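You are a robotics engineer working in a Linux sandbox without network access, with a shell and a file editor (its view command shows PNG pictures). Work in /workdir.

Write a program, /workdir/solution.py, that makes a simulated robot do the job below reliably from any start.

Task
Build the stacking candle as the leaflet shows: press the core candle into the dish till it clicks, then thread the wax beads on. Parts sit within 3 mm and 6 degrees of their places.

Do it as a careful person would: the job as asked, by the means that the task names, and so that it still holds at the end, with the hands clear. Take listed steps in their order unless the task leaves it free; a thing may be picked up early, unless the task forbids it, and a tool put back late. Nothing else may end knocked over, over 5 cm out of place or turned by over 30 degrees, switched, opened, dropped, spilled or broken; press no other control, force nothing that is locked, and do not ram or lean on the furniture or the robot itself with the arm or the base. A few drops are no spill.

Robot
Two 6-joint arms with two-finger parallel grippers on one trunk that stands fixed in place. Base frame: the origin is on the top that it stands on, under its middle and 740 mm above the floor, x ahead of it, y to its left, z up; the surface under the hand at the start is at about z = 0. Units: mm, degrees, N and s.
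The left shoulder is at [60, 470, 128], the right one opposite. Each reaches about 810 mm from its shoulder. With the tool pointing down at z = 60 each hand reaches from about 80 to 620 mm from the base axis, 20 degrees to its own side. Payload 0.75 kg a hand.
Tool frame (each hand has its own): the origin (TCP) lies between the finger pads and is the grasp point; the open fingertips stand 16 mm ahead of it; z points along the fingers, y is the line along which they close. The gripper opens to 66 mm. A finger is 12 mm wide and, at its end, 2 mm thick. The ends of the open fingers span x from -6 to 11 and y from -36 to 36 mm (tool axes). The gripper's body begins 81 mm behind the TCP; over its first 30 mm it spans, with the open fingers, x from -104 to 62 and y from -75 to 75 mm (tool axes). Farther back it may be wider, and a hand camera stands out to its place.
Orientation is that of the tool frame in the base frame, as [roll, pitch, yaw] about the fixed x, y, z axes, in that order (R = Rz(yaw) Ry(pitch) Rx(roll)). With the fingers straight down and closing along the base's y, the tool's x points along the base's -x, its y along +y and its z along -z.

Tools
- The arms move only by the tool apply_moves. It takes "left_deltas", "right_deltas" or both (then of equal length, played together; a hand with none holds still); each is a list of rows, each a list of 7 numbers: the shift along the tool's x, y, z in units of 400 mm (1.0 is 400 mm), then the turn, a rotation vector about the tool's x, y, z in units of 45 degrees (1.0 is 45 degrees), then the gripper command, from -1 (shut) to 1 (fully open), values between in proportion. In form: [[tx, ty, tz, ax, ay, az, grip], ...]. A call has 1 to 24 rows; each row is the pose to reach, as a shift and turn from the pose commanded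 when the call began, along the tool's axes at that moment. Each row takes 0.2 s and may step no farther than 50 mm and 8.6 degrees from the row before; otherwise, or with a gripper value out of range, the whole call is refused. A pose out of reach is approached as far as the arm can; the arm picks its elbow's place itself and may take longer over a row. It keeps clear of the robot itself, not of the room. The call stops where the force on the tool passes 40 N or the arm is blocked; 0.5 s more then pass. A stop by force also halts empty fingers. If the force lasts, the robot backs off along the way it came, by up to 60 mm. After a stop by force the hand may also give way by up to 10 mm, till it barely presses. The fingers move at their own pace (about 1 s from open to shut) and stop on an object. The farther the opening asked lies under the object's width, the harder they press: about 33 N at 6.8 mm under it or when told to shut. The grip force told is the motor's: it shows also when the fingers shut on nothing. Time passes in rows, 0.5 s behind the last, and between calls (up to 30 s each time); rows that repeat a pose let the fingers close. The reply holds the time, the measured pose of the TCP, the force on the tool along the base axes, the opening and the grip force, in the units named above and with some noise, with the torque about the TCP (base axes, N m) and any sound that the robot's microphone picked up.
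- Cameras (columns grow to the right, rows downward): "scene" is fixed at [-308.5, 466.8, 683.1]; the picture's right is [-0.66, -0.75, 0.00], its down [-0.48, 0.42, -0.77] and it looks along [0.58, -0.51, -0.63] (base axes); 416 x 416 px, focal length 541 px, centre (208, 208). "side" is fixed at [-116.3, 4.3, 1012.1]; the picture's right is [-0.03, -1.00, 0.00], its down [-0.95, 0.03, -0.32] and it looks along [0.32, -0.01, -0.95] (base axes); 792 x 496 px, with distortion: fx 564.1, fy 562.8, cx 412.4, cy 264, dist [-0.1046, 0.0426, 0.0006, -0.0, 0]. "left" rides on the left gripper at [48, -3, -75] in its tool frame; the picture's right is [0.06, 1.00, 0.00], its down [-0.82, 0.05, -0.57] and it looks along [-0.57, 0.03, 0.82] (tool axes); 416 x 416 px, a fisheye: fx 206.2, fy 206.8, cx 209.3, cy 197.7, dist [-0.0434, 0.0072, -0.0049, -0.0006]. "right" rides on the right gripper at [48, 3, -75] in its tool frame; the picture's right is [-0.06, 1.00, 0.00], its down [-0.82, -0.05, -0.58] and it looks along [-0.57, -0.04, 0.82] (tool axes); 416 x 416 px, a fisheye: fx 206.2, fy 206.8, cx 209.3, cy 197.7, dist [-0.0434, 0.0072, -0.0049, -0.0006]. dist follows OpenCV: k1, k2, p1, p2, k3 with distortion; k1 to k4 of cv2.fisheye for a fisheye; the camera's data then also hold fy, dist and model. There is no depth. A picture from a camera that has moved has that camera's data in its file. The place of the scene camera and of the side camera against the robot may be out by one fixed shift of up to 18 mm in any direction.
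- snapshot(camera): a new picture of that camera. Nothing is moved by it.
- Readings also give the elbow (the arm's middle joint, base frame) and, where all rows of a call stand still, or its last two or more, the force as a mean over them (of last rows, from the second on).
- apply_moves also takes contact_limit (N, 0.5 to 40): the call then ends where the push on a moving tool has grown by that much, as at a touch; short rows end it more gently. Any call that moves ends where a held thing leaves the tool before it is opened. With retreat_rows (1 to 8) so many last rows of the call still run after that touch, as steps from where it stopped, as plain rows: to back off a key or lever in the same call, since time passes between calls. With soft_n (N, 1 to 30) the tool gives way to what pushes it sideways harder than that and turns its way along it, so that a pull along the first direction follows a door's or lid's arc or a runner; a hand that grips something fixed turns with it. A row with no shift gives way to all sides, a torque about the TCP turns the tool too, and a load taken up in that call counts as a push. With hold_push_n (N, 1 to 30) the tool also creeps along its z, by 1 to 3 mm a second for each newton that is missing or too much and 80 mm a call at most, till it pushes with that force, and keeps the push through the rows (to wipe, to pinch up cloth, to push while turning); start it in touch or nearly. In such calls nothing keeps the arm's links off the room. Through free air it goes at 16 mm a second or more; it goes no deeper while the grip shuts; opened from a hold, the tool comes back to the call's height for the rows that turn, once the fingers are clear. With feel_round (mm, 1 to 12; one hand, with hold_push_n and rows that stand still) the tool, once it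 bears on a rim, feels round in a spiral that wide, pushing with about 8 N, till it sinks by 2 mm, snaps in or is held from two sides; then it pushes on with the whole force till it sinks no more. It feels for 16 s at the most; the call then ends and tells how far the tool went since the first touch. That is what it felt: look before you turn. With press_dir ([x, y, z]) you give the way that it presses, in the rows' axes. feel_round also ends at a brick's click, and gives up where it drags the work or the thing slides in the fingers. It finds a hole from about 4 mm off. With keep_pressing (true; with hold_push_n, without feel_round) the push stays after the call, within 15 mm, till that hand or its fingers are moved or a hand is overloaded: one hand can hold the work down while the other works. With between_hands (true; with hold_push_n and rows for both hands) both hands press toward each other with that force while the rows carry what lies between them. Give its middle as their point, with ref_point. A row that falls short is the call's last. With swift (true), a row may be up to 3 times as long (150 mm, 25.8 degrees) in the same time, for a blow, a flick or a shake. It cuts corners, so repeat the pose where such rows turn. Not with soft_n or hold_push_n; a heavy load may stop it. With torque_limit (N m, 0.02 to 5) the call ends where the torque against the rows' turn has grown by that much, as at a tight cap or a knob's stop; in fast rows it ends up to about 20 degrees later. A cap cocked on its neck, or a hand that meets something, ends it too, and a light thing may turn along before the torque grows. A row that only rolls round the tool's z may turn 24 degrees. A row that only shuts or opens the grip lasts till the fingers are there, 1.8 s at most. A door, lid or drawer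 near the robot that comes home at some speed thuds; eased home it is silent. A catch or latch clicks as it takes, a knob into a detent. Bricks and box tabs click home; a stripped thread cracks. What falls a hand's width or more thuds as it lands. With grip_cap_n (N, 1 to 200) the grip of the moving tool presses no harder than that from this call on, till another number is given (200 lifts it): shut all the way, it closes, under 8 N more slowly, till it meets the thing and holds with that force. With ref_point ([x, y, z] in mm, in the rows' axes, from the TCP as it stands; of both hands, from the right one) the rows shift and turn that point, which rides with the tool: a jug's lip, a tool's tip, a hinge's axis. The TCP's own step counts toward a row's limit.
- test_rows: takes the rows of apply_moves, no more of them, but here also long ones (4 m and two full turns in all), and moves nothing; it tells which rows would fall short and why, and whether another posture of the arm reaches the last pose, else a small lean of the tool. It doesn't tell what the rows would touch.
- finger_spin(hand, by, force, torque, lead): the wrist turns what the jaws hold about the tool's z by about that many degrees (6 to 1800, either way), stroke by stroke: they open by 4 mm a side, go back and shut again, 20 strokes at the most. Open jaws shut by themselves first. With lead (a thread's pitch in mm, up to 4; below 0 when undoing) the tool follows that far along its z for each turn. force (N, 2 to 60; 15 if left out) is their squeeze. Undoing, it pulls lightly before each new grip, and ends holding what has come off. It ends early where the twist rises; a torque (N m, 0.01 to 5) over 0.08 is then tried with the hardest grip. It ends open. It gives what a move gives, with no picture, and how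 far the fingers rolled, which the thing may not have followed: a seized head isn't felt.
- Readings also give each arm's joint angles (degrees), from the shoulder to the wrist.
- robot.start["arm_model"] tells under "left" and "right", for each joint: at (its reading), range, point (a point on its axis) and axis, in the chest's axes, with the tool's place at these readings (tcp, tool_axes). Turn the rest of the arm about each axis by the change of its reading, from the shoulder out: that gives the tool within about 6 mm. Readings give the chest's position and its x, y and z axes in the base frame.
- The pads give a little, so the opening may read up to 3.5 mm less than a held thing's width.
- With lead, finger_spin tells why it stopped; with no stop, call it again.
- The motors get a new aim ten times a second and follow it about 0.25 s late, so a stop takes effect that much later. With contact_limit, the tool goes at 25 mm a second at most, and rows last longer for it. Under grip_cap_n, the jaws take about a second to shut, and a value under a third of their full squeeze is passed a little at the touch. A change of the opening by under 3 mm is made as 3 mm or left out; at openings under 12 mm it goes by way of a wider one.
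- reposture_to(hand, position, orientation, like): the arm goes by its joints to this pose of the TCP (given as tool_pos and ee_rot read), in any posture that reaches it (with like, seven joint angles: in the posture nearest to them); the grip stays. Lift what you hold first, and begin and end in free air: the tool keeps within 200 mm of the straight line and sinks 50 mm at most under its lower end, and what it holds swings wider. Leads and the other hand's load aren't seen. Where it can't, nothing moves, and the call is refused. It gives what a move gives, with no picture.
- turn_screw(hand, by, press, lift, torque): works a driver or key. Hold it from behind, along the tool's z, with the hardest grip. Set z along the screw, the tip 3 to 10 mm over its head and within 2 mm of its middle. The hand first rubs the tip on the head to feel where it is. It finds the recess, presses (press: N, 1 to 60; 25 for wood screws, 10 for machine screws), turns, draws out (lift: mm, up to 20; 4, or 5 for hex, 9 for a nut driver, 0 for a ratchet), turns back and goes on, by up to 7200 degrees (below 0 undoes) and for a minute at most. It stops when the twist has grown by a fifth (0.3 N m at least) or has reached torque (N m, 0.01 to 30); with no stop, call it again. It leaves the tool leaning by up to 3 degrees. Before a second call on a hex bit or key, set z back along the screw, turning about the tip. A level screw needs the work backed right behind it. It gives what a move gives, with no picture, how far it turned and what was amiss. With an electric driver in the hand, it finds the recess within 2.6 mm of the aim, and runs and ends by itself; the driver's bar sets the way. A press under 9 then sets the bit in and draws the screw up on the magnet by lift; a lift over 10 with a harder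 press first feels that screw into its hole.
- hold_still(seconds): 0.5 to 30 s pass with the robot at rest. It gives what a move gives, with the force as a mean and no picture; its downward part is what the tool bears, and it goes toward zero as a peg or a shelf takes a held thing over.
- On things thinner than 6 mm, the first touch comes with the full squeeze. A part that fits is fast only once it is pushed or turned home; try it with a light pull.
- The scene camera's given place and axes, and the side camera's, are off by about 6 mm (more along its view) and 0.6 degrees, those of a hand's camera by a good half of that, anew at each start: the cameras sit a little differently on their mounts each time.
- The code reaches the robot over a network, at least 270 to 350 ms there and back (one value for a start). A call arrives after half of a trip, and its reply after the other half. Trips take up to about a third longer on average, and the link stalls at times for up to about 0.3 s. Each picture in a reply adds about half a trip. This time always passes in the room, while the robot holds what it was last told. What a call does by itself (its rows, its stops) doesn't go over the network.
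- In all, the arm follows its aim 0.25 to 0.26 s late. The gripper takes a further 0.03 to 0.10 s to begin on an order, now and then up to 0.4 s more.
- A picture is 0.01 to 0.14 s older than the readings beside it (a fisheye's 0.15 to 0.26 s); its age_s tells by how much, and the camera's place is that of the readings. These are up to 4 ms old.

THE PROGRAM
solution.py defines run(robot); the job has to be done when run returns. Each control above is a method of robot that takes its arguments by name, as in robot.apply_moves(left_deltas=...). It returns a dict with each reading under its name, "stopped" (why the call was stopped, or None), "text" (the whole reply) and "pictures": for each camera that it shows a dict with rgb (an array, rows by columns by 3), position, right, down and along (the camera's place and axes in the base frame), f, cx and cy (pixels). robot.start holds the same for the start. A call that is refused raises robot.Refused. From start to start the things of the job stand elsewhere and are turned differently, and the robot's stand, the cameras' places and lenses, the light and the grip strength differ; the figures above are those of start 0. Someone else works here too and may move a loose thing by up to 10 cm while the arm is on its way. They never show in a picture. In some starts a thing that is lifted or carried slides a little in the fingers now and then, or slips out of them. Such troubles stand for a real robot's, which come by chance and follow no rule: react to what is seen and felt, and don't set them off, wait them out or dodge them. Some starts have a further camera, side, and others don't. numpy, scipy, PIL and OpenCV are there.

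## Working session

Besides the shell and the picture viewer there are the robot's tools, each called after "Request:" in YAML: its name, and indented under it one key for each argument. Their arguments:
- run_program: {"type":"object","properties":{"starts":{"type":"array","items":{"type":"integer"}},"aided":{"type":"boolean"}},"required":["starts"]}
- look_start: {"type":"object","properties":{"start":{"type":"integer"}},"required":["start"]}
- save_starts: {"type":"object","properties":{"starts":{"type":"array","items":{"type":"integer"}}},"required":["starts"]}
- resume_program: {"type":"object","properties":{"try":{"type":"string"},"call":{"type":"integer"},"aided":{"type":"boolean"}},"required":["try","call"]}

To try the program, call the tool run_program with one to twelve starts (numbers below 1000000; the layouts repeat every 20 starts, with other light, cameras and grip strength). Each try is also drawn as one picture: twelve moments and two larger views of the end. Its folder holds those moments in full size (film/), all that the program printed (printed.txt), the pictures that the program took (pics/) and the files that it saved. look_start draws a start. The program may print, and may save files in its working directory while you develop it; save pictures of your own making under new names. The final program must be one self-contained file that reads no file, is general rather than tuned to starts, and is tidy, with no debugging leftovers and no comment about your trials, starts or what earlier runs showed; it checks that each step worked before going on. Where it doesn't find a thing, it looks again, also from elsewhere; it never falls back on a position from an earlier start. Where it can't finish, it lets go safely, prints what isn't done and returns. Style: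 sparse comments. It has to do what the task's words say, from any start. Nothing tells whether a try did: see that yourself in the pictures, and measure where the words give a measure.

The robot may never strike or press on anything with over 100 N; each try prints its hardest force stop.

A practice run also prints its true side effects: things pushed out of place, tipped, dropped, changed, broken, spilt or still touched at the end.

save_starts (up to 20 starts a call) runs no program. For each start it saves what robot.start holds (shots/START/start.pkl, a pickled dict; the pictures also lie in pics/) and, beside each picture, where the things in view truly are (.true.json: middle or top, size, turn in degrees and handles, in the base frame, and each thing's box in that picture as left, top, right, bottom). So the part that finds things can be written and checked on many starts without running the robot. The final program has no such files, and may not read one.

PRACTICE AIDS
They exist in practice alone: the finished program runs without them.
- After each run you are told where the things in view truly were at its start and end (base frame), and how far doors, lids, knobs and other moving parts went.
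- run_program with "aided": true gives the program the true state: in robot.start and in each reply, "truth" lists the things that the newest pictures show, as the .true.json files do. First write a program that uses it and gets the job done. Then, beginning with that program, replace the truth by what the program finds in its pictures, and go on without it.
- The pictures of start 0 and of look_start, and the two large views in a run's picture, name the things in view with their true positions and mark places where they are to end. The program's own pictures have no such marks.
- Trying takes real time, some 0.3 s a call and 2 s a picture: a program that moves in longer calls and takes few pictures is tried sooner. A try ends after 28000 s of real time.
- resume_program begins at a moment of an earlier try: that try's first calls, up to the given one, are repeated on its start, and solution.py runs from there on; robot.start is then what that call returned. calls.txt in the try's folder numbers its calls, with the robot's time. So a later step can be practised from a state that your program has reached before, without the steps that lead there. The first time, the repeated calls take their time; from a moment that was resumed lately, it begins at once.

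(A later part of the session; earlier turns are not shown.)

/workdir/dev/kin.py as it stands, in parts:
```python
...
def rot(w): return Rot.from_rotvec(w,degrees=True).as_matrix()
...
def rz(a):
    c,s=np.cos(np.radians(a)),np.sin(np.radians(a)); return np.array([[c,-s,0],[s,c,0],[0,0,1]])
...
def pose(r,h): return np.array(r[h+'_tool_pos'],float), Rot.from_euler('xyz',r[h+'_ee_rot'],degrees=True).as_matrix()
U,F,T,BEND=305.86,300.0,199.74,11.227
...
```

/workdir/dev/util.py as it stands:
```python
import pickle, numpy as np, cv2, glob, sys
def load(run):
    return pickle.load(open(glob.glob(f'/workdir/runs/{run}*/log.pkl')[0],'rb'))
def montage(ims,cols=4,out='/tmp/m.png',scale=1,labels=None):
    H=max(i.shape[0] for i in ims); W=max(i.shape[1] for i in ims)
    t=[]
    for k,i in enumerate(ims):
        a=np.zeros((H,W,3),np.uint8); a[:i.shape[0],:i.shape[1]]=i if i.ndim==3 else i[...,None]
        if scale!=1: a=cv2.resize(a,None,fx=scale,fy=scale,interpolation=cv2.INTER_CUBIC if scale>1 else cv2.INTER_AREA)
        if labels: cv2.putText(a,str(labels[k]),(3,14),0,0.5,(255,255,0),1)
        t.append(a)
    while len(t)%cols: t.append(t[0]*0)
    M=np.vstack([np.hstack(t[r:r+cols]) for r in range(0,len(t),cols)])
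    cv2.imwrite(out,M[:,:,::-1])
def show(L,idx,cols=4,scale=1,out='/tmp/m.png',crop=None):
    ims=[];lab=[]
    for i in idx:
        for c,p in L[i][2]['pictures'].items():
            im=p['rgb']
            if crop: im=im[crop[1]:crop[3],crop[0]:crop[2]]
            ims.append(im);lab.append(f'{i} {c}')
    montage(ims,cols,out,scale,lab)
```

View /tmp/m.png

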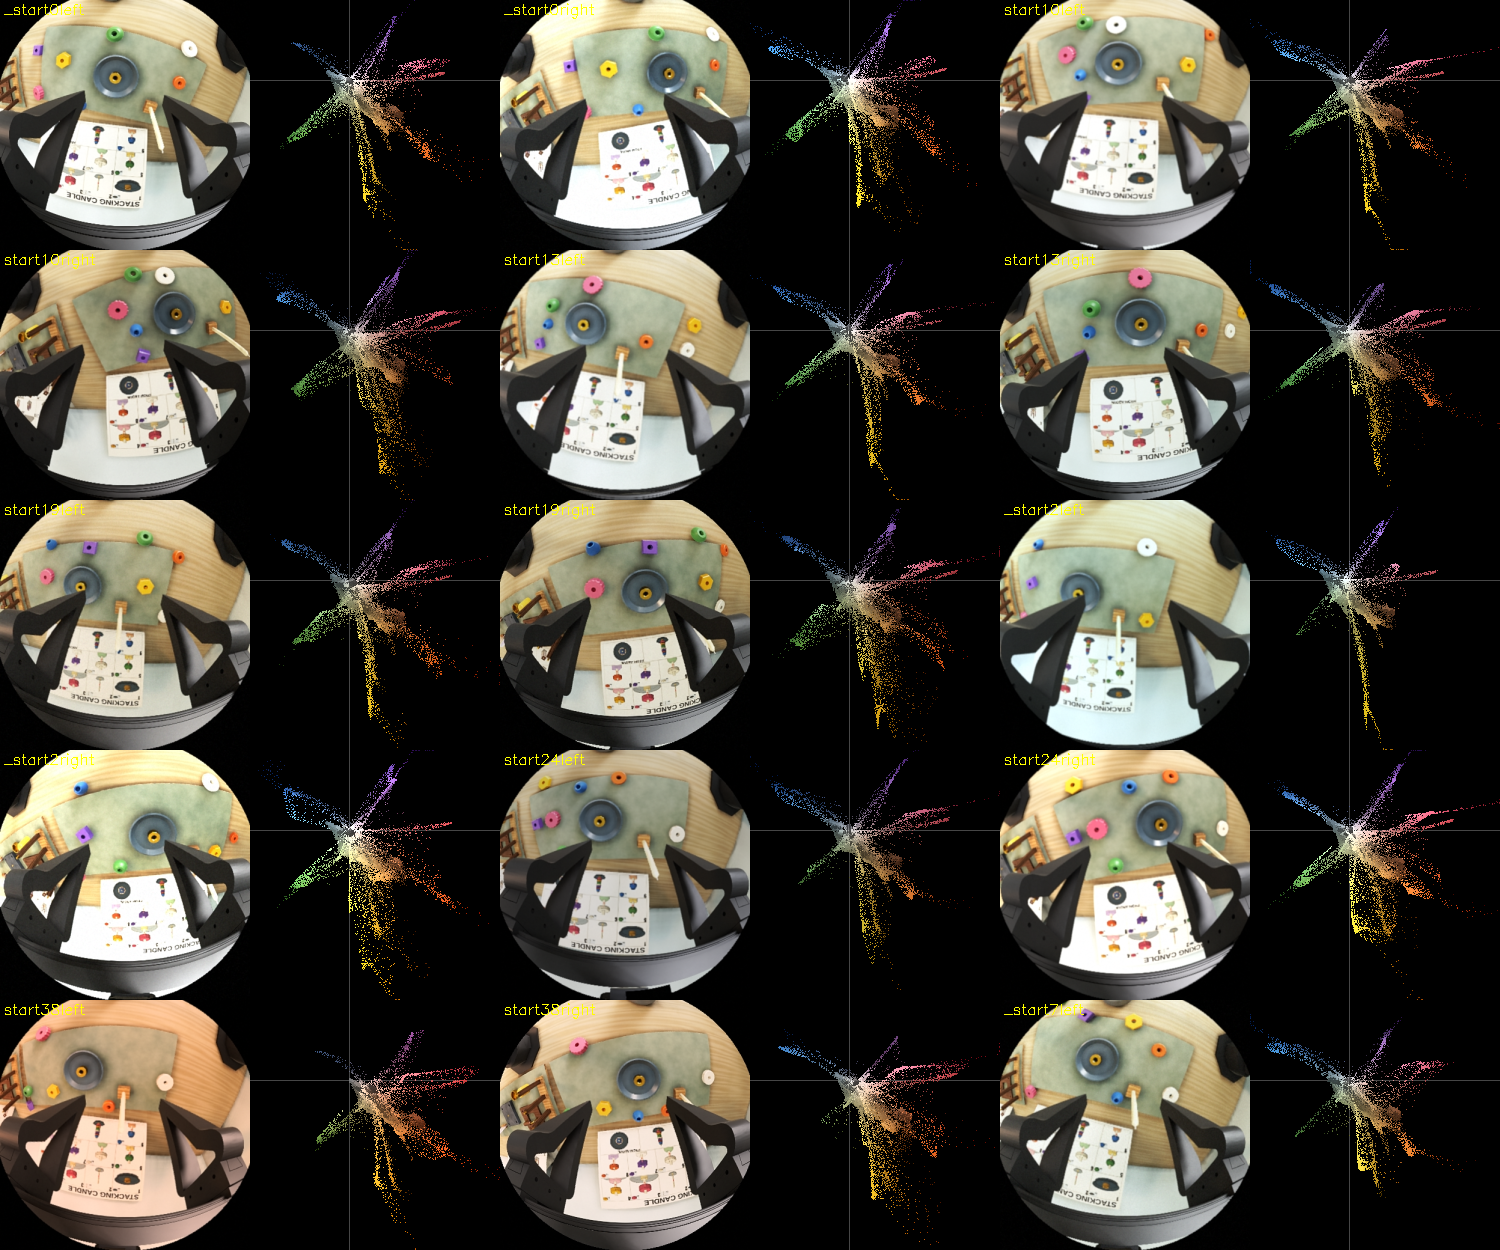

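```bash
cd /workdir/dev; cat > trk0.py <<'EOF'
import numpy as np, cv2, pickle, glob
from kin import *
def unit(v): return v/np.linalg.norm(v,axis=-1,keepdims=True)
def rotvec(R): return Rot.from_matrix(R).as_rotvec(degrees=True)
class View:
    def __init__(s,pic):
        s.pic=pic; s.rgb=pic['rgb'].astype('f4'); s.p=np.array(pic['position'],float)
        s.R=Rot.from_matrix(np.array([pic['right'],pic['down'],pic['along']]).T).as_matrix()
        s.f=np.array([pic['f'],pic['fy']]); s.c=np.array([pic['cx'],pic['cy']]); s.k=pic['dist']
    def project(s,X):
        Y=(X-s.p)@s.R; r=np.hypot(Y[...,0],Y[...,1])+1e-9; t=np.minimum(np.arctan2(r,Y[...,2]),1.45); u=t*t; k=s.k
        return Y[...,:2]*(t*(1+u*(k[0]+u*(k[1]+u*(k[2]+u*k[3]))))/r)[...,None]*s.f+s.c
    def rays(s,uv):
        x=(uv-s.c)/s.f; d=np.linalg.norm(x,axis=-1)+1e-9; t=d.copy(); k=s.k
        for _ in range(8): u=t*t; t=d/(1+u*(k[0]+u*(k[1]+u*(k[2]+u*k[3]))))
        return np.concatenate([x*(np.sin(t)/d)[...,None],np.cos(t)[...,None]],-1)@s.R.T
    def sample(s,uv,im=None):
        return cv2.remap(s.rgb if im is None else im,uv[...,0].astype('f4'),uv[...,1].astype('f4'),cv2.INTER_LINEAR)
    def grad(s,X,n):
        return np.stack([((s.project(X+e*.05)-s.project(X-e*.05))*n).sum(-1)*10 for e in np.eye(3)],-1)
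def chroma(c):
    a=np.log(c+8); return a[...,0]-a[...,1],a[...,2]-a[...,1]
def board_pts(b):
    C=np.array([[-140,-275],[140,-275],[140,275],[-140,275.]]); X=[];N=[]
    for i in range(4):
        a,c=C[i],C[(i+1)%4]; n=int(np.linalg.norm(c-a)/7); t=(np.arange(n)+.5)/n
        X.append(a+t[:,None]*(c-a)); d=unit(c-a); N.append(np.tile([d[0],d[1]],(n,1)))
    R=rz(b[2]); X=np.c_[np.vstack(X),np.full(sum(map(len,X)),11.)]@R.T+[b[0],b[1],0]; D=np.c_[np.vstack(N),np.zeros(len(X))]@R.T
    return X,D
def board_edges(v,b,reach):
    X,D=board_pts(b); uv=v.project(X); t=unit(v.project(X+D*.5)-uv); n=np.c_[-t[:,1],t[:,0]]
    ok=(np.linalg.norm(uv-v.c,axis=1)<205)&(uv.min(1)>4)&(uv.max(1)<411)
    X,uv,n=X[ok],uv[ok],n[ok]
    if len(X)<3: return X,n,np.zeros(len(X)),uv
    w=3 if reach<10 else 5
    s=np.arange(-reach-w,reach+w+.1,.5); c=v.sample(uv[:,None]+n[:,None]*s[:,None]); u,vv=chroma(c); V=c.max(-1)
    g=u-0.3*vv; k=2*w; cs=np.cumsum(np.c_[np.zeros(len(g)),g],1); box=(cs[:,k:]-cs[:,:-k])/k
    step=box[:,k+1:]-box[:,:-k-1]
    Vm=cv2.erode(V,np.ones((1,2*k+1),'u1'))[:,k:-k]; gm=cv2.dilate(np.abs(g),np.ones((1,2*k+1),'u1'))[:,k:-k]
    step=np.where((Vm>45)&(gm<1.0)&(box[:,:-k-1]<np.median(g[:,:k])+.1)&(vv[:,k:-k]<0),np.minimum(step,.6),0)
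    i=np.argmax(step-0.002*np.abs(s[k:-k]),1); r=np.arange(len(i)); sc=step[r,i]; i=i+k
    win=g[r[:,None],i[:,None]+np.arange(-5,6)]; lo=win[:,:2].mean(1); hi=win[:,6:].max(1)
    d=np.diff(win,axis=1).clip(0)**2; off=s[i]+((d*np.arange(-4.5,5)).sum(1)/(d.sum(1)+1e-9))*.5
    ok=sc>.09
    return X[ok],n[ok],off[ok],uv[ok]
def localize(v,b,sig=(12,4),rounds=(36,24,14,8,4,3,3),extra=None):
    P=np.diag([sig[0]**-2]*3+[sig[1]**-2]*3); p0,R0=v.p.copy(),v.R.copy()
    for reach in rounds:
        X,n,off,uv=board_edges(v,b,reach)
        if len(X)<15: return None
        g=v.grad(X,n); J=-np.c_[g,np.radians(np.cross(X-v.p,g))]; d0=np.r_[v.p-p0,rotvec(v.R@R0.T)]; d=np.zeros(6)
        for it in range(12):
            sc=max(reach*.5*.75**it,.5); w=1/(1+((off-J@d)/sc)**2)**2/max(sc,.7)**2
            H=J.T@(J*w[:,None]); d=np.linalg.solve(H+P,J.T@(w*off)-P@d0)
        v.p=v.p+d[:3]; v.R=rot(d[3:])@v.R
    e=off-J@d; return H,(np.abs(e)<1).sum(),len(e),np.median(np.abs(e))
def dataset(run):
    L=pickle.load(open(run+'/log.pkl','rb')); out=[]; truth={}
    for i,(n,k,r) in enumerate(L):
        if 'clock' in r: last=r
        for t in r.get('truth',[]): truth[t['name']]=t
        if n=='snapshot' and k['camera'] in('left','right'):
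            h=k['camera']; out.append(dict(i=i,h=h,r=last,pic=r['pictures'][h],truth=dict(truth)))
    return out
EOF
cat > t6.py <<'EOF'
from util import *; from trk0 import *
np.set_printoptions(precision=2,suppress=True,linewidth=200)
res={}
for run in sorted(glob.glob('/workdir/runs/007_*')):
    D=dataset(run); t=D[0]['truth']['candle dish']; b=[*t['centre'][:2],t['yaw']+90]; ims=[];lab=[]; out=[]
    last={}
    for d in D:
        v=View(d['pic']); p0,R0=v.p.copy(),v.R.copy(); h=d['h']
        best=None
        for guess in ([None,last[h]] if h in last else [None]):
            v.p,v.R=p0.copy(),R0.copy()
            if guess is not None: v.p=p0+R0@guess[0]; v.R=R0@guess[1]
            o=localize(v,b)
            if o and (best is None or o[1]>best[0][1]): best=(o,v.p,v.R)
        if not best: continue
        o,v.p,v.R=best
        sd=np.sqrt(np.diag(np.linalg.inv(o[0]+1e-6*np.eye(6))))
        if o[1]>80 and sd[3:].max()<.5: last[h]=(R0.T@(v.p-p0),R0.T@v.R)
        out.append(dict(d,p=v.p,R=v.R,H=o[0],n=o[1],m=o[2],p0=p0,R0=R0,b=b))
        if run.endswith('start0') and len(out)<13: print(d['i'],h,o[1:],v.p-p0,rotvec(v.R@R0.T),sd)
        im=d['pic']['rgb'].copy()
        for u in v.project(board_pts(b)[0]): cv2.circle(im,tuple((u*16).astype(int).tolist()),10,(255,0,255),-1,cv2.LINE_AA,4)
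        ims.append(im);lab.append(f"{d['i']} {o[1]}/{o[2]}")
    res[run]=out
    if run.endswith('start38'): montage(ims[::3][:12],4,labels=lab[::3])
pickle.dump(res,open('/tmp/loc.pkl','wb'))
EOF
python3 t6.py
```

```text
8 left (np.int64(159), 170, np.float64(0.10959090093181573)) [-0.51 -0.23 -1.43] [-2.17 -0.17 -1.39] [4.09 1.62 1.73 0.23 0.56 0.07]
10 left (np.int64(181), 196, np.float64(0.11578156380219078)) [ 0.54 -3.5  -1.16] [-1.89  0.99 -1.44] [1.92 1.6  1.73 0.18 0.29 0.07]
12 left (np.int64(164), 178, np.float64(0.09778199302452073)) [-2.45  2.44  0.2 ] [-2.17  0.24 -1.5 ] [2.98 1.58 0.67 0.17 0.42 0.07]
14 left (np.int64(106), 109, np.float64(0.08969535356038572)) [ 0.66 -2.56  1.46] [-1.67 -0.   -1.32] [5.25 9.5  7.54 1.17 0.51 0.34]
16 left (np.int64(163), 175, np.float64(0.10587277829757728)) [-0.37  2.86  1.39] [-1.96  1.14 -1.62] [1.5  2.15 0.53 0.21 0.21 0.07]
18 left (np.int64(122), 133, np.float64(0.1066339863921312)) [-1.05 -1.78 -2.21] [-2.06  0.65 -1.57] [3.43 3.16 0.96 0.29 0.47 0.09]
20 left (np.int64(106), 111, np.float64(0.0945989855767937)) [0.96 1.86 1.07] [-1.92  0.55 -1.02] [3.28 2.95 1.18 0.34 0.42 0.2 ]
22 left (np.int64(85), 89, np.float64(0.108407732715317)) [-0.75 -0.09  0.94] [-2.25  0.09 -0.46] [3.3  3.26 1.41 0.42 0.44 0.19]
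24 left (np.int64(92), 96, np.float64(0.07660306956361122)) [-1.32 -1.38  0.6 ] [-1.15  0.66 -1.42] [807.29 891.26 726.37  80.66  74.74  53.99]
26 left (np.int64(103), 106, np.float64(0.06637229607211913)) [1.28 2.22 2.92] [-2.1   0.47 -1.75] [4.35 3.66 1.58 0.52 0.55 0.27]
28 left (np.int64(103), 106, np.float64(0.05511784546109891)) [0.22 0.56 1.59] [-1.55  0.45 -1.67] [4.5  3.81 1.61 0.54 0.56 0.28]
30 left (np.int64(102), 105, np.float64(0.07826010763641464)) [0.53 1.17 1.36] [-1.63  0.49 -1.73] [4.53 3.88 1.62 0.54 0.56 0.28]
```

View /tmp/m.png

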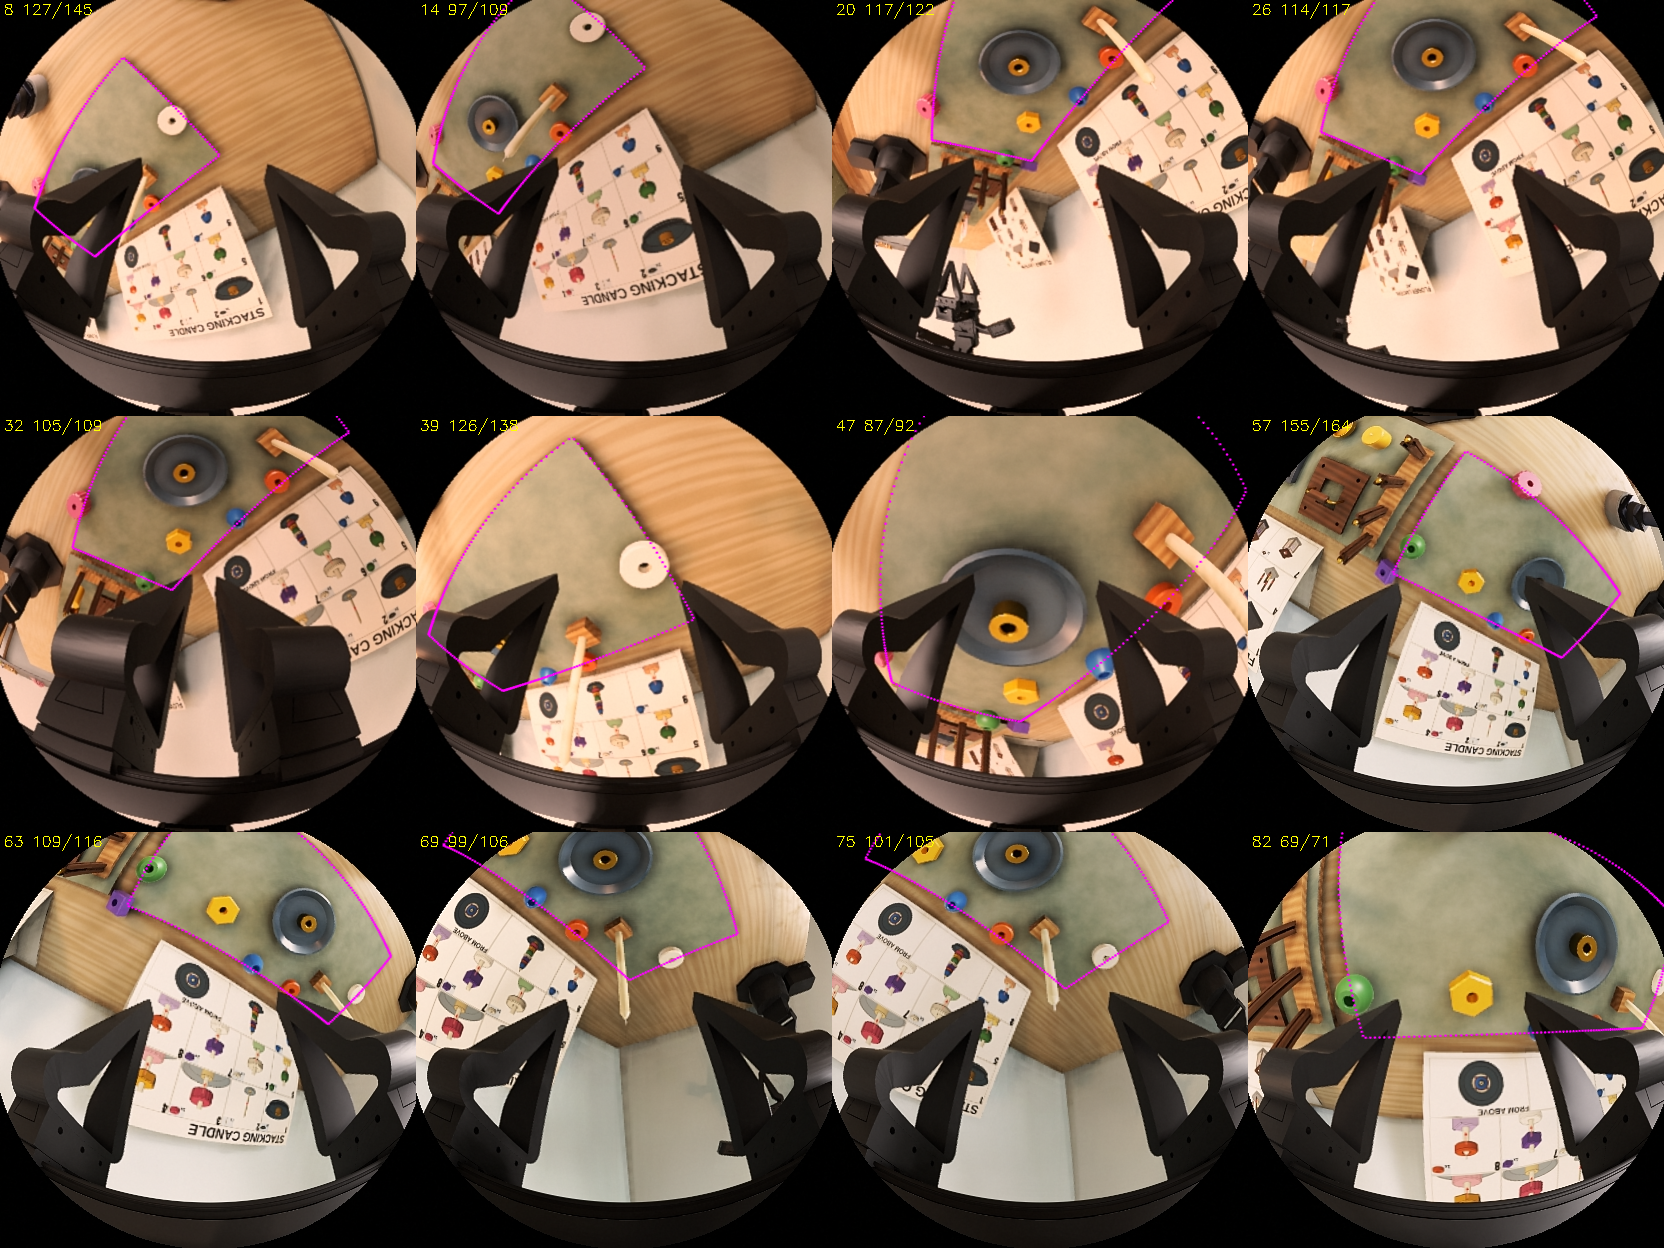

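```bash
cd /workdir/dev; cat > t7.py <<'EOF'
from util import *; from trk0 import *
from scipy.optimize import least_squares
np.set_printoptions(precision=2,suppress=True,linewidth=200)
res=pickle.load(open('/tmp/loc.pkl','rb'))
def feats(d,mode):
    h=d['h']; p,R=pose(d['r'],h); q=ik(h,p,R); _,_,P,A=fk(h,q,True)
    if q is None: return None
    c=d['p0']; J=np.array([np.r_[np.radians(np.cross(a,c-o)),a] for o,a in zip(P,A)]).T
    M=np.zeros((6,6)); M[:3,:3]=R; M[3:,3:]=R
    # gravity torques
    e,w=P[2],P[3]; ms=[((P[0]+e)/2,1.0,2),((e+w)/2,.9,3),(w+R[:,2]*85,.9,6)]
    tau=np.array([sum(np.cross(x-P[j],[0,0,-9.81*m])@A[j]/1000 for x,m,n in ms if j<n) for j in range(6)])
    cols=[J,M]; sg=[[2]*6,[3]*3+[.4]*3]
    if 'flex' in mode: cols.append((J*tau)[:,1:5]); sg.append([.3,.3,1,1])
    if 'base' in mode:
        B=np.eye(6); B[:3,3:]=np.radians(np.cross(np.eye(3),c-SH[h]+[0,0,128])).T; cols.append(B); sg.append([2,2,2,.3,.3,.3])
    if 'gain' in mode: cols.append(J*(q-[0 ,10,80,0,70,0])/57); sg.append([1]*6)
    if 'harm' in mode: cols+= [J*np.sin(np.radians(q)),J*np.cos(np.radians(q))]; sg+=[[1]*6]*2
    if 'len' in mode: cols.append(np.array([np.r_[unit(e-P[0]),0,0,0],np.r_[unit(w-e),0,0,0]]).T); sg.append([2,2])
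    if 'lash' in mode:
        F=np.r_[d['r'][h+'_ft_force'],d['r'][h+'_torque']]; t=np.array([np.cross(a,(p-o)/1000)@F[:3]+a@F[3:] for o,a in zip(P,A)])
        cols.append(J*np.tanh(t/[.3,1,.7,.1,.1,.05])); sg.append([.5]*6)
    return np.hstack(cols),np.concatenate(sg)
for mode in ([],['flex'],['flex','base'],['flex','base','len'],['flex','base','gain'],['flex','base','harm'],['flex','base','lash']):
  allr=[]
  for run,out in res.items():
    out=[d for d in out if d['n']>60 and d['n']>.8*d['m'] and np.linalg.norm(d['p']-d['p0'])<25]
    n=len(feats(out[0],mode)[1]); N=2*n+3; rows=[]
    for d in out:
        Fm,sg=feats(d,mode); A=np.zeros((6,N)); o=0 if d['h']=='left' else n; A[:,o:o+n]=Fm
        A[0,-3]=-1;A[1,-2]=-1;A[5,-1]=-1;A[:3,-1]=-np.radians(np.cross([0,0,1],d['p']-[*d['b'][:2],0]))
        y=np.r_[d['p']-d['p0'],rotvec(d['R']@d['R0'].T)]
        W=np.linalg.inv(np.linalg.inv(d['H']*8+1e-6*np.eye(6))+np.diag([.3]*3+[.06]*3)**2)
        rows.append((A,y,W))
    P=np.diag(np.r_[sg,sg,.4,.4,.4]**-2.); w=np.ones(len(rows))
    for it in range(5):
        x=np.linalg.solve(P+sum(k*A.T@W@A for k,(A,y,W) in zip(w,rows)),sum(k*A.T@W@y for k,(A,y,W) in zip(w,rows)))
        chi=np.array([(y-A@x)@W@(y-A@x) for A,y,W in rows]); w=1/(1+chi/30)
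    r=np.array([np.linalg.solve(W+np.diag([3]*3+[1]*3)**-2. if 0 else W+np.diag(np.array([2.]*3+[.5]*3)**-2),W@(y-A@x)) for A,y,W in rows]); allr.append((np.median(chi),*np.sqrt((r**2).mean(0))))
    if mode==['flex']:
        print(run[-7:],'L',x[:n],'\n        R',x[n:2*n],x[-3:])
  print(mode,np.mean(allr,0))
EOF
python3 t7.py
```

```text
Traceback (most recent call last):
  File "/workdir/dev/t7.py", line 30, in <module>
    Fm,sg=feats(d,mode); A=np.zeros((6,N)); o=0 if d['h']=='left' else n; A[:,o:o+n]=Fm
          ~~~~~^^^^^^^^
  File "/workdir/dev/t7.py", line 6, in feats
    h=d['h']; p,R=pose(d['r'],h); q=ik(h,p,R); _,_,P,A=fk(h,q,True)
                                                       ~~^^^^^^^^^^
  File "/workdir/dev/kin.py", line 18, in fk
    A=rz(q[0]); e=SH[h]+A@ry(q[1]+BEND)@[0,0,U]
         ~^^^
TypeError: 'NoneType' object is not subscriptable
```

```bash
cd /workdir/dev; sed -i 's/q=ik(h,p,R); _,_,P,A=fk(h,q,True)/q=jq(d["r"],h); _,_,P,A=fk(h,q,True)/' t7.py; python3 t7.py
```

```text
[] [16.59  1.49  2.23  1.64  0.46  0.29  0.21]
_start0 L [ 0.5  -0.08 -0.48 -1.78 -1.06  1.01 -0.96  0.88  1.59 -0.13  0.04  0.04 -0.02  0.1   0.14  0.38] 
        R [-0.39 -0.88 -0.29  1.74 -1.31  2.81  0.52  1.35 -0.57 -0.09  0.41  0.11  0.01  0.14  0.25 -0.56] [ 2.99 -0.25  0.35]
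start10 L [-1.41 -0.05  0.28  1.57 -2.76  2.78  1.39  0.92 -3.85 -0.2  -0.2   0.08 -0.02 -0.08  0.21  0.22] 
        R [-0.37  0.88 -1.02 -0.43  1.93 -0.19 -3.78  1.8   1.72 -0.26  0.47 -0.05 -0.03 -0.01 -0.15  0.05] [ 1.87 -1.5  -0.31]
start13 L [ 0.97 -0.57  0.48 -3.34 -1.22 -0.08  1.15 -1.42  5.32 -0.28 -0.13  0.   -0.    0.04  0.27  0.49] 
        R [ 0.41  0.52 -0.13 -1.12 -0.95 -1.11  3.89  0.64 -2.74 -0.11  0.03 -0.05 -0.    0.08 -0.68 -0.46] [ 0.48 -1.07 -0.21]
start19 L [-0.22  0.18 -0.13 -0.5  -0.56  3.38  0.57  3.17 -2.26  0.24 -0.18  0.11 -0.03  0.01  0.07  0.19] 
        R [-0.28 -0.03 -0.15  0.24  0.38  0.52  1.33 -0.65 -4.88 -0.    0.28  0.05  0.01  0.02 -0.02 -0.18] [-0.19 -1.78 -0.39]
_start2 L [ 1.28  1.58 -0.46 -1.71  2.49  0.99  0.08 -0.97  6.83  0.04 -0.29  0.04 -0.07 -0.1  -0.51  0.19] 
        R [ 3.06  1.69 -0.55 -7.8   0.05  1.43  0.42 -0.38 -9.    0.16 -0.37  0.05 -0.01 -0.2  -0.12  0.12] [-1.64 -0.15  0.56]
start24 L [ 0.81 -0.25  0.41 -1.4   0.64  3.55  1.62 -1.49 -6.17 -0.18 -0.28  0.18 -0.01 -0.08  0.05  0.21] 
        R [ 0.03 -0.77  0.44  1.52 -1.58 -1.61 -0.67 -2.3  -0.45  0.02 -0.01 -0.02  0.03 -0.04  0.14  0.18] [0.15 0.23 0.68]
start38 L [-1.3   0.21 -0.44  1.79 -1.63  1.12  6.5   2.41 -3.05 -0.   -0.53  0.01 -0.04  0.04  0.1   0.04] 
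        R [-1.22 -1.26  0.15  3.17 -0.23 -0.61  4.35 -2.26 -1.31  0.18 -0.1  -0.    0.03  0.1   0.29 -0.21] [ 1.3  -0.92 -0.66]
_start7 L [ 0.79 -0.37 -0.54 -4.28 -0.09 -2.15  3.69  3.64 -2.22  0.26 -0.03 -0.13  0.    0.    0.4   0.49] 
        R [  1.98   1.46   0.31  -7.24   2.3   -2.42   0.3   -0.18 -10.42  -0.13  -0.01  -0.07  -0.01  -0.4    0.1    0.41] [-0.35 -2.75 -0.52]
['flex'] [15.48  1.52  2.15  1.62  0.46  0.29  0.21]
['flex', 'base'] [9.87 1.31 2.02 1.61 0.43 0.27 0.19]
['flex', 'base', 'len'] [8.14 1.3  1.88 1.55 0.43 0.27 0.19]
['flex', 'base', 'gain'] [7.96 1.32 1.94 1.57 0.43 0.27 0.18]
['flex', 'base', 'harm'] [7.38 1.32 1.92 1.58 0.43 0.27 0.18]
['flex', 'base', 'lash'] [9.41 1.31 2.02 1.59 0.43 0.27 0.19]
```

```bash
cd /workdir; ls dev runs; cat dev/kin.py; cat dev/util.py; cat dev/exp_base.py
```

```text
dev:
colstat.py
exp_base.py
kin.py
t1.py
t2.py
t3.py
t4.py
t5.py
t6.py
t7.py
trk0.py
util.py

runs:
002_start7
004_start0
005_start0
006_start0
007_start0
007_start10
007_start13
007_start19
007_start2
007_start24
007_start38
007_start7
import numpy as np
from scipy.spatial.transform import Rotation as Rot
def rot(w): return Rot.from_rotvec(w,degrees=True).as_matrix()
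def rx(a):
    c,s=np.cos(np.radians(a)),np.sin(np.radians(a)); return np.array([[1,0,0],[0,c,-s],[0,s,c]])
def ry(a):
    c,s=np.cos(np.radians(a)),np.sin(np.radians(a)); return np.array([[c,0,s],[0,1,0],[-s,0,c]])
def rz(a):
    c,s=np.cos(np.radians(a)),np.sin(np.radians(a)); return np.array([[c,-s,0],[s,c,0],[0,0,1]])
def ori(az,tilt,roll=0): return rz(az)@ry(-tilt)@np.diag([-1.,1,-1])@rz(roll)
def pose(r,h): return np.array(r[h+'_tool_pos'],float), Rot.from_euler('xyz',r[h+'_ee_rot'],degrees=True).as_matrix()
U,F,T,BEND=305.86,300.0,199.74,11.227
SG={'left':np.array([-1,1,1,-1,1,-1.]),'right':np.ones(6)}
SH={'left':np.array([60,470,128.]),'right':np.array([60,-470,128.])}
def jq(r,h): return np.delete(np.array(r[h+'_joint angles']),2)*SG[h]
TOOL=np.array([[0,0,1],[0,1,0],[-1,0,0.]])
def fk(h,q,full=False):
    A=rz(q[0]); e=SH[h]+A@ry(q[1]+BEND)@[0,0,U]
    B=A@ry(q[1]+q[2]-90); w=e+B[:,0]*F
    C=B@rx(q[3]); D=C@ry(q[4]); R=D@rx(q[5])@TOOL
    p=w+R[:,2]*T
    if full: return p,R,np.array([SH[h],SH[h],e,w,w,w]),np.array([[0,0,1],A[:,1],A[:,1],B[:,0],C[:,1],D[:,0]])
    return p,R
def ik(h,p,R):
    w=p-R[:,2]*T-SH[h]; r=np.hypot(w[0],w[1]); d=np.linalg.norm(w)
    if d>=U+F-1e-3 or d<20: return None
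    q0=np.degrees(np.arctan2(w[1],w[0])); el=np.degrees(np.arctan2(w[2],r))
    a=np.degrees(np.arccos((U*U+d*d-F*F)/(2*U*d))); b=np.degrees(np.arccos((F*F+d*d-U*U)/(2*F*d)))
    q1=90-el-a-BEND; q2=b-el+90-q1
    M=(rz(q0)@ry(q1+q2-90)).T@R@TOOL.T
    return np.array([q0,q1,q2,*np.degrees([np.arctan2(M[1,0],-M[2,0]),np.arccos(np.clip(M[0,0],-1,1)),np.arctan2(M[0,1],M[0,2])])])
import pickle, numpy as np, cv2, glob, sys
def load(run):
    return pickle.load(open(glob.glob(f'/workdir/runs/{run}*/log.pkl')[0],'rb'))
def montage(ims,cols=4,out='/tmp/m.png',scale=1,labels=None):
    H=max(i.shape[0] for i in ims); W=max(i.shape[1] for i in ims)
    t=[]
    for k,i in enumerate(ims):
        a=np.zeros((H,W,3),np.uint8); a[:i.shape[0],:i.shape[1]]=i if i.ndim==3 else i[...,None]
        if scale!=1: a=cv2.resize(a,None,fx=scale,fy=scale,interpolation=cv2.INTER_CUBIC if scale>1 else cv2.INTER_AREA)
        if labels: cv2.putText(a,str(labels[k]),(3,14),0,0.5,(255,255,0),1)
        t.append(a)
    while len(t)%cols: t.append(t[0]*0)
    M=np.vstack([np.hstack(t[r:r+cols]) for r in range(0,len(t),cols)])
    cv2.imwrite(out,M[:,:,::-1])
def show(L,idx,cols=4,scale=1,out='/tmp/m.png',crop=None):
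    ims=[];lab=[]
    for i in idx:
        for c,p in L[i][2]['pictures'].items():
            im=p['rgb']
            if crop: im=im[crop[1]:crop[3],crop[0]:crop[2]]
            ims.append(im);lab.append(f'{i} {c}')
    montage(ims,cols,out,scale,lab)
import numpy as np, pickle, time, os, sys
from scipy.spatial.transform import Rotation as Rot

LOG=[]
def pose(r,h):
    return np.array(r[h+'_tool_pos'],float), Rot.from_euler('xyz',r[h+'_ee_rot'],degrees=True).as_matrix()
def ori(az,tilt,roll=0):
    return (Rot.from_euler('z',az,degrees=True)*Rot.from_euler('y',-tilt,degrees=True)).as_matrix()@np.diag([-1.,1,-1])@Rot.from_euler('z',roll,degrees=True).as_matrix()
class X:
    def __init__(s,robot):
        s.robot=robot; s.r=robot.start; LOG.append(('start',None,robot.start))
        s.cmd={h:(pose(s.r,h)[0],ori(0,0)) for h in ('left','right')}
        s.g={'left':1,'right':1}
    def call(s,name,**k):
        r=getattr(s.robot,name)(**k)
        LOG.append((name,k,r))
        if 'clock' in r: s.r=r
        if r.get('stopped'): print('STOP',r['text'])
        return r
    def snap(s,*cams):
        for c in cams: r=s.call('snapshot',camera=c)
        return r
    def go(s,h,p,R,g=None,hold=1,step=40,**kw):
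        p0,R0=s.cmd[h]
        if g is not None: s.g[h]=g
        d=R0.T@(np.array(p)-p0); w=Rot.from_matrix(R0.T@R).as_rotvec(degrees=True)
        n=int(max(np.linalg.norm(d)/step,np.linalg.norm(w)/8))+1
        rows=[[*(d*i/n/400),*(w*i/n/45),s.g[h]] for i in range(1,n+1)]
        rows+=rows[-1:]*hold
        r=s.call('apply_moves',**{h+'_deltas':[[float(v) for v in x] for x in rows]},**kw)
        s.cmd[h]=(np.array(p,float),R)
        p1,R1=pose(r,h)
        print(len(LOG)-1,h,np.round(p,1),'err',np.round(p1-p,1),np.round(Rot.from_matrix(R1@R.T).as_rotvec(degrees=True),2),r[h+'_ft_force'],r[h+'_joint angles'],r[h+'_gripper_width'],r[h+'_grip_force'])
        return r
def run(robot):
    try: main(X(robot))
    finally: pickle.dump(LOG,open('log.pkl','wb'))
```

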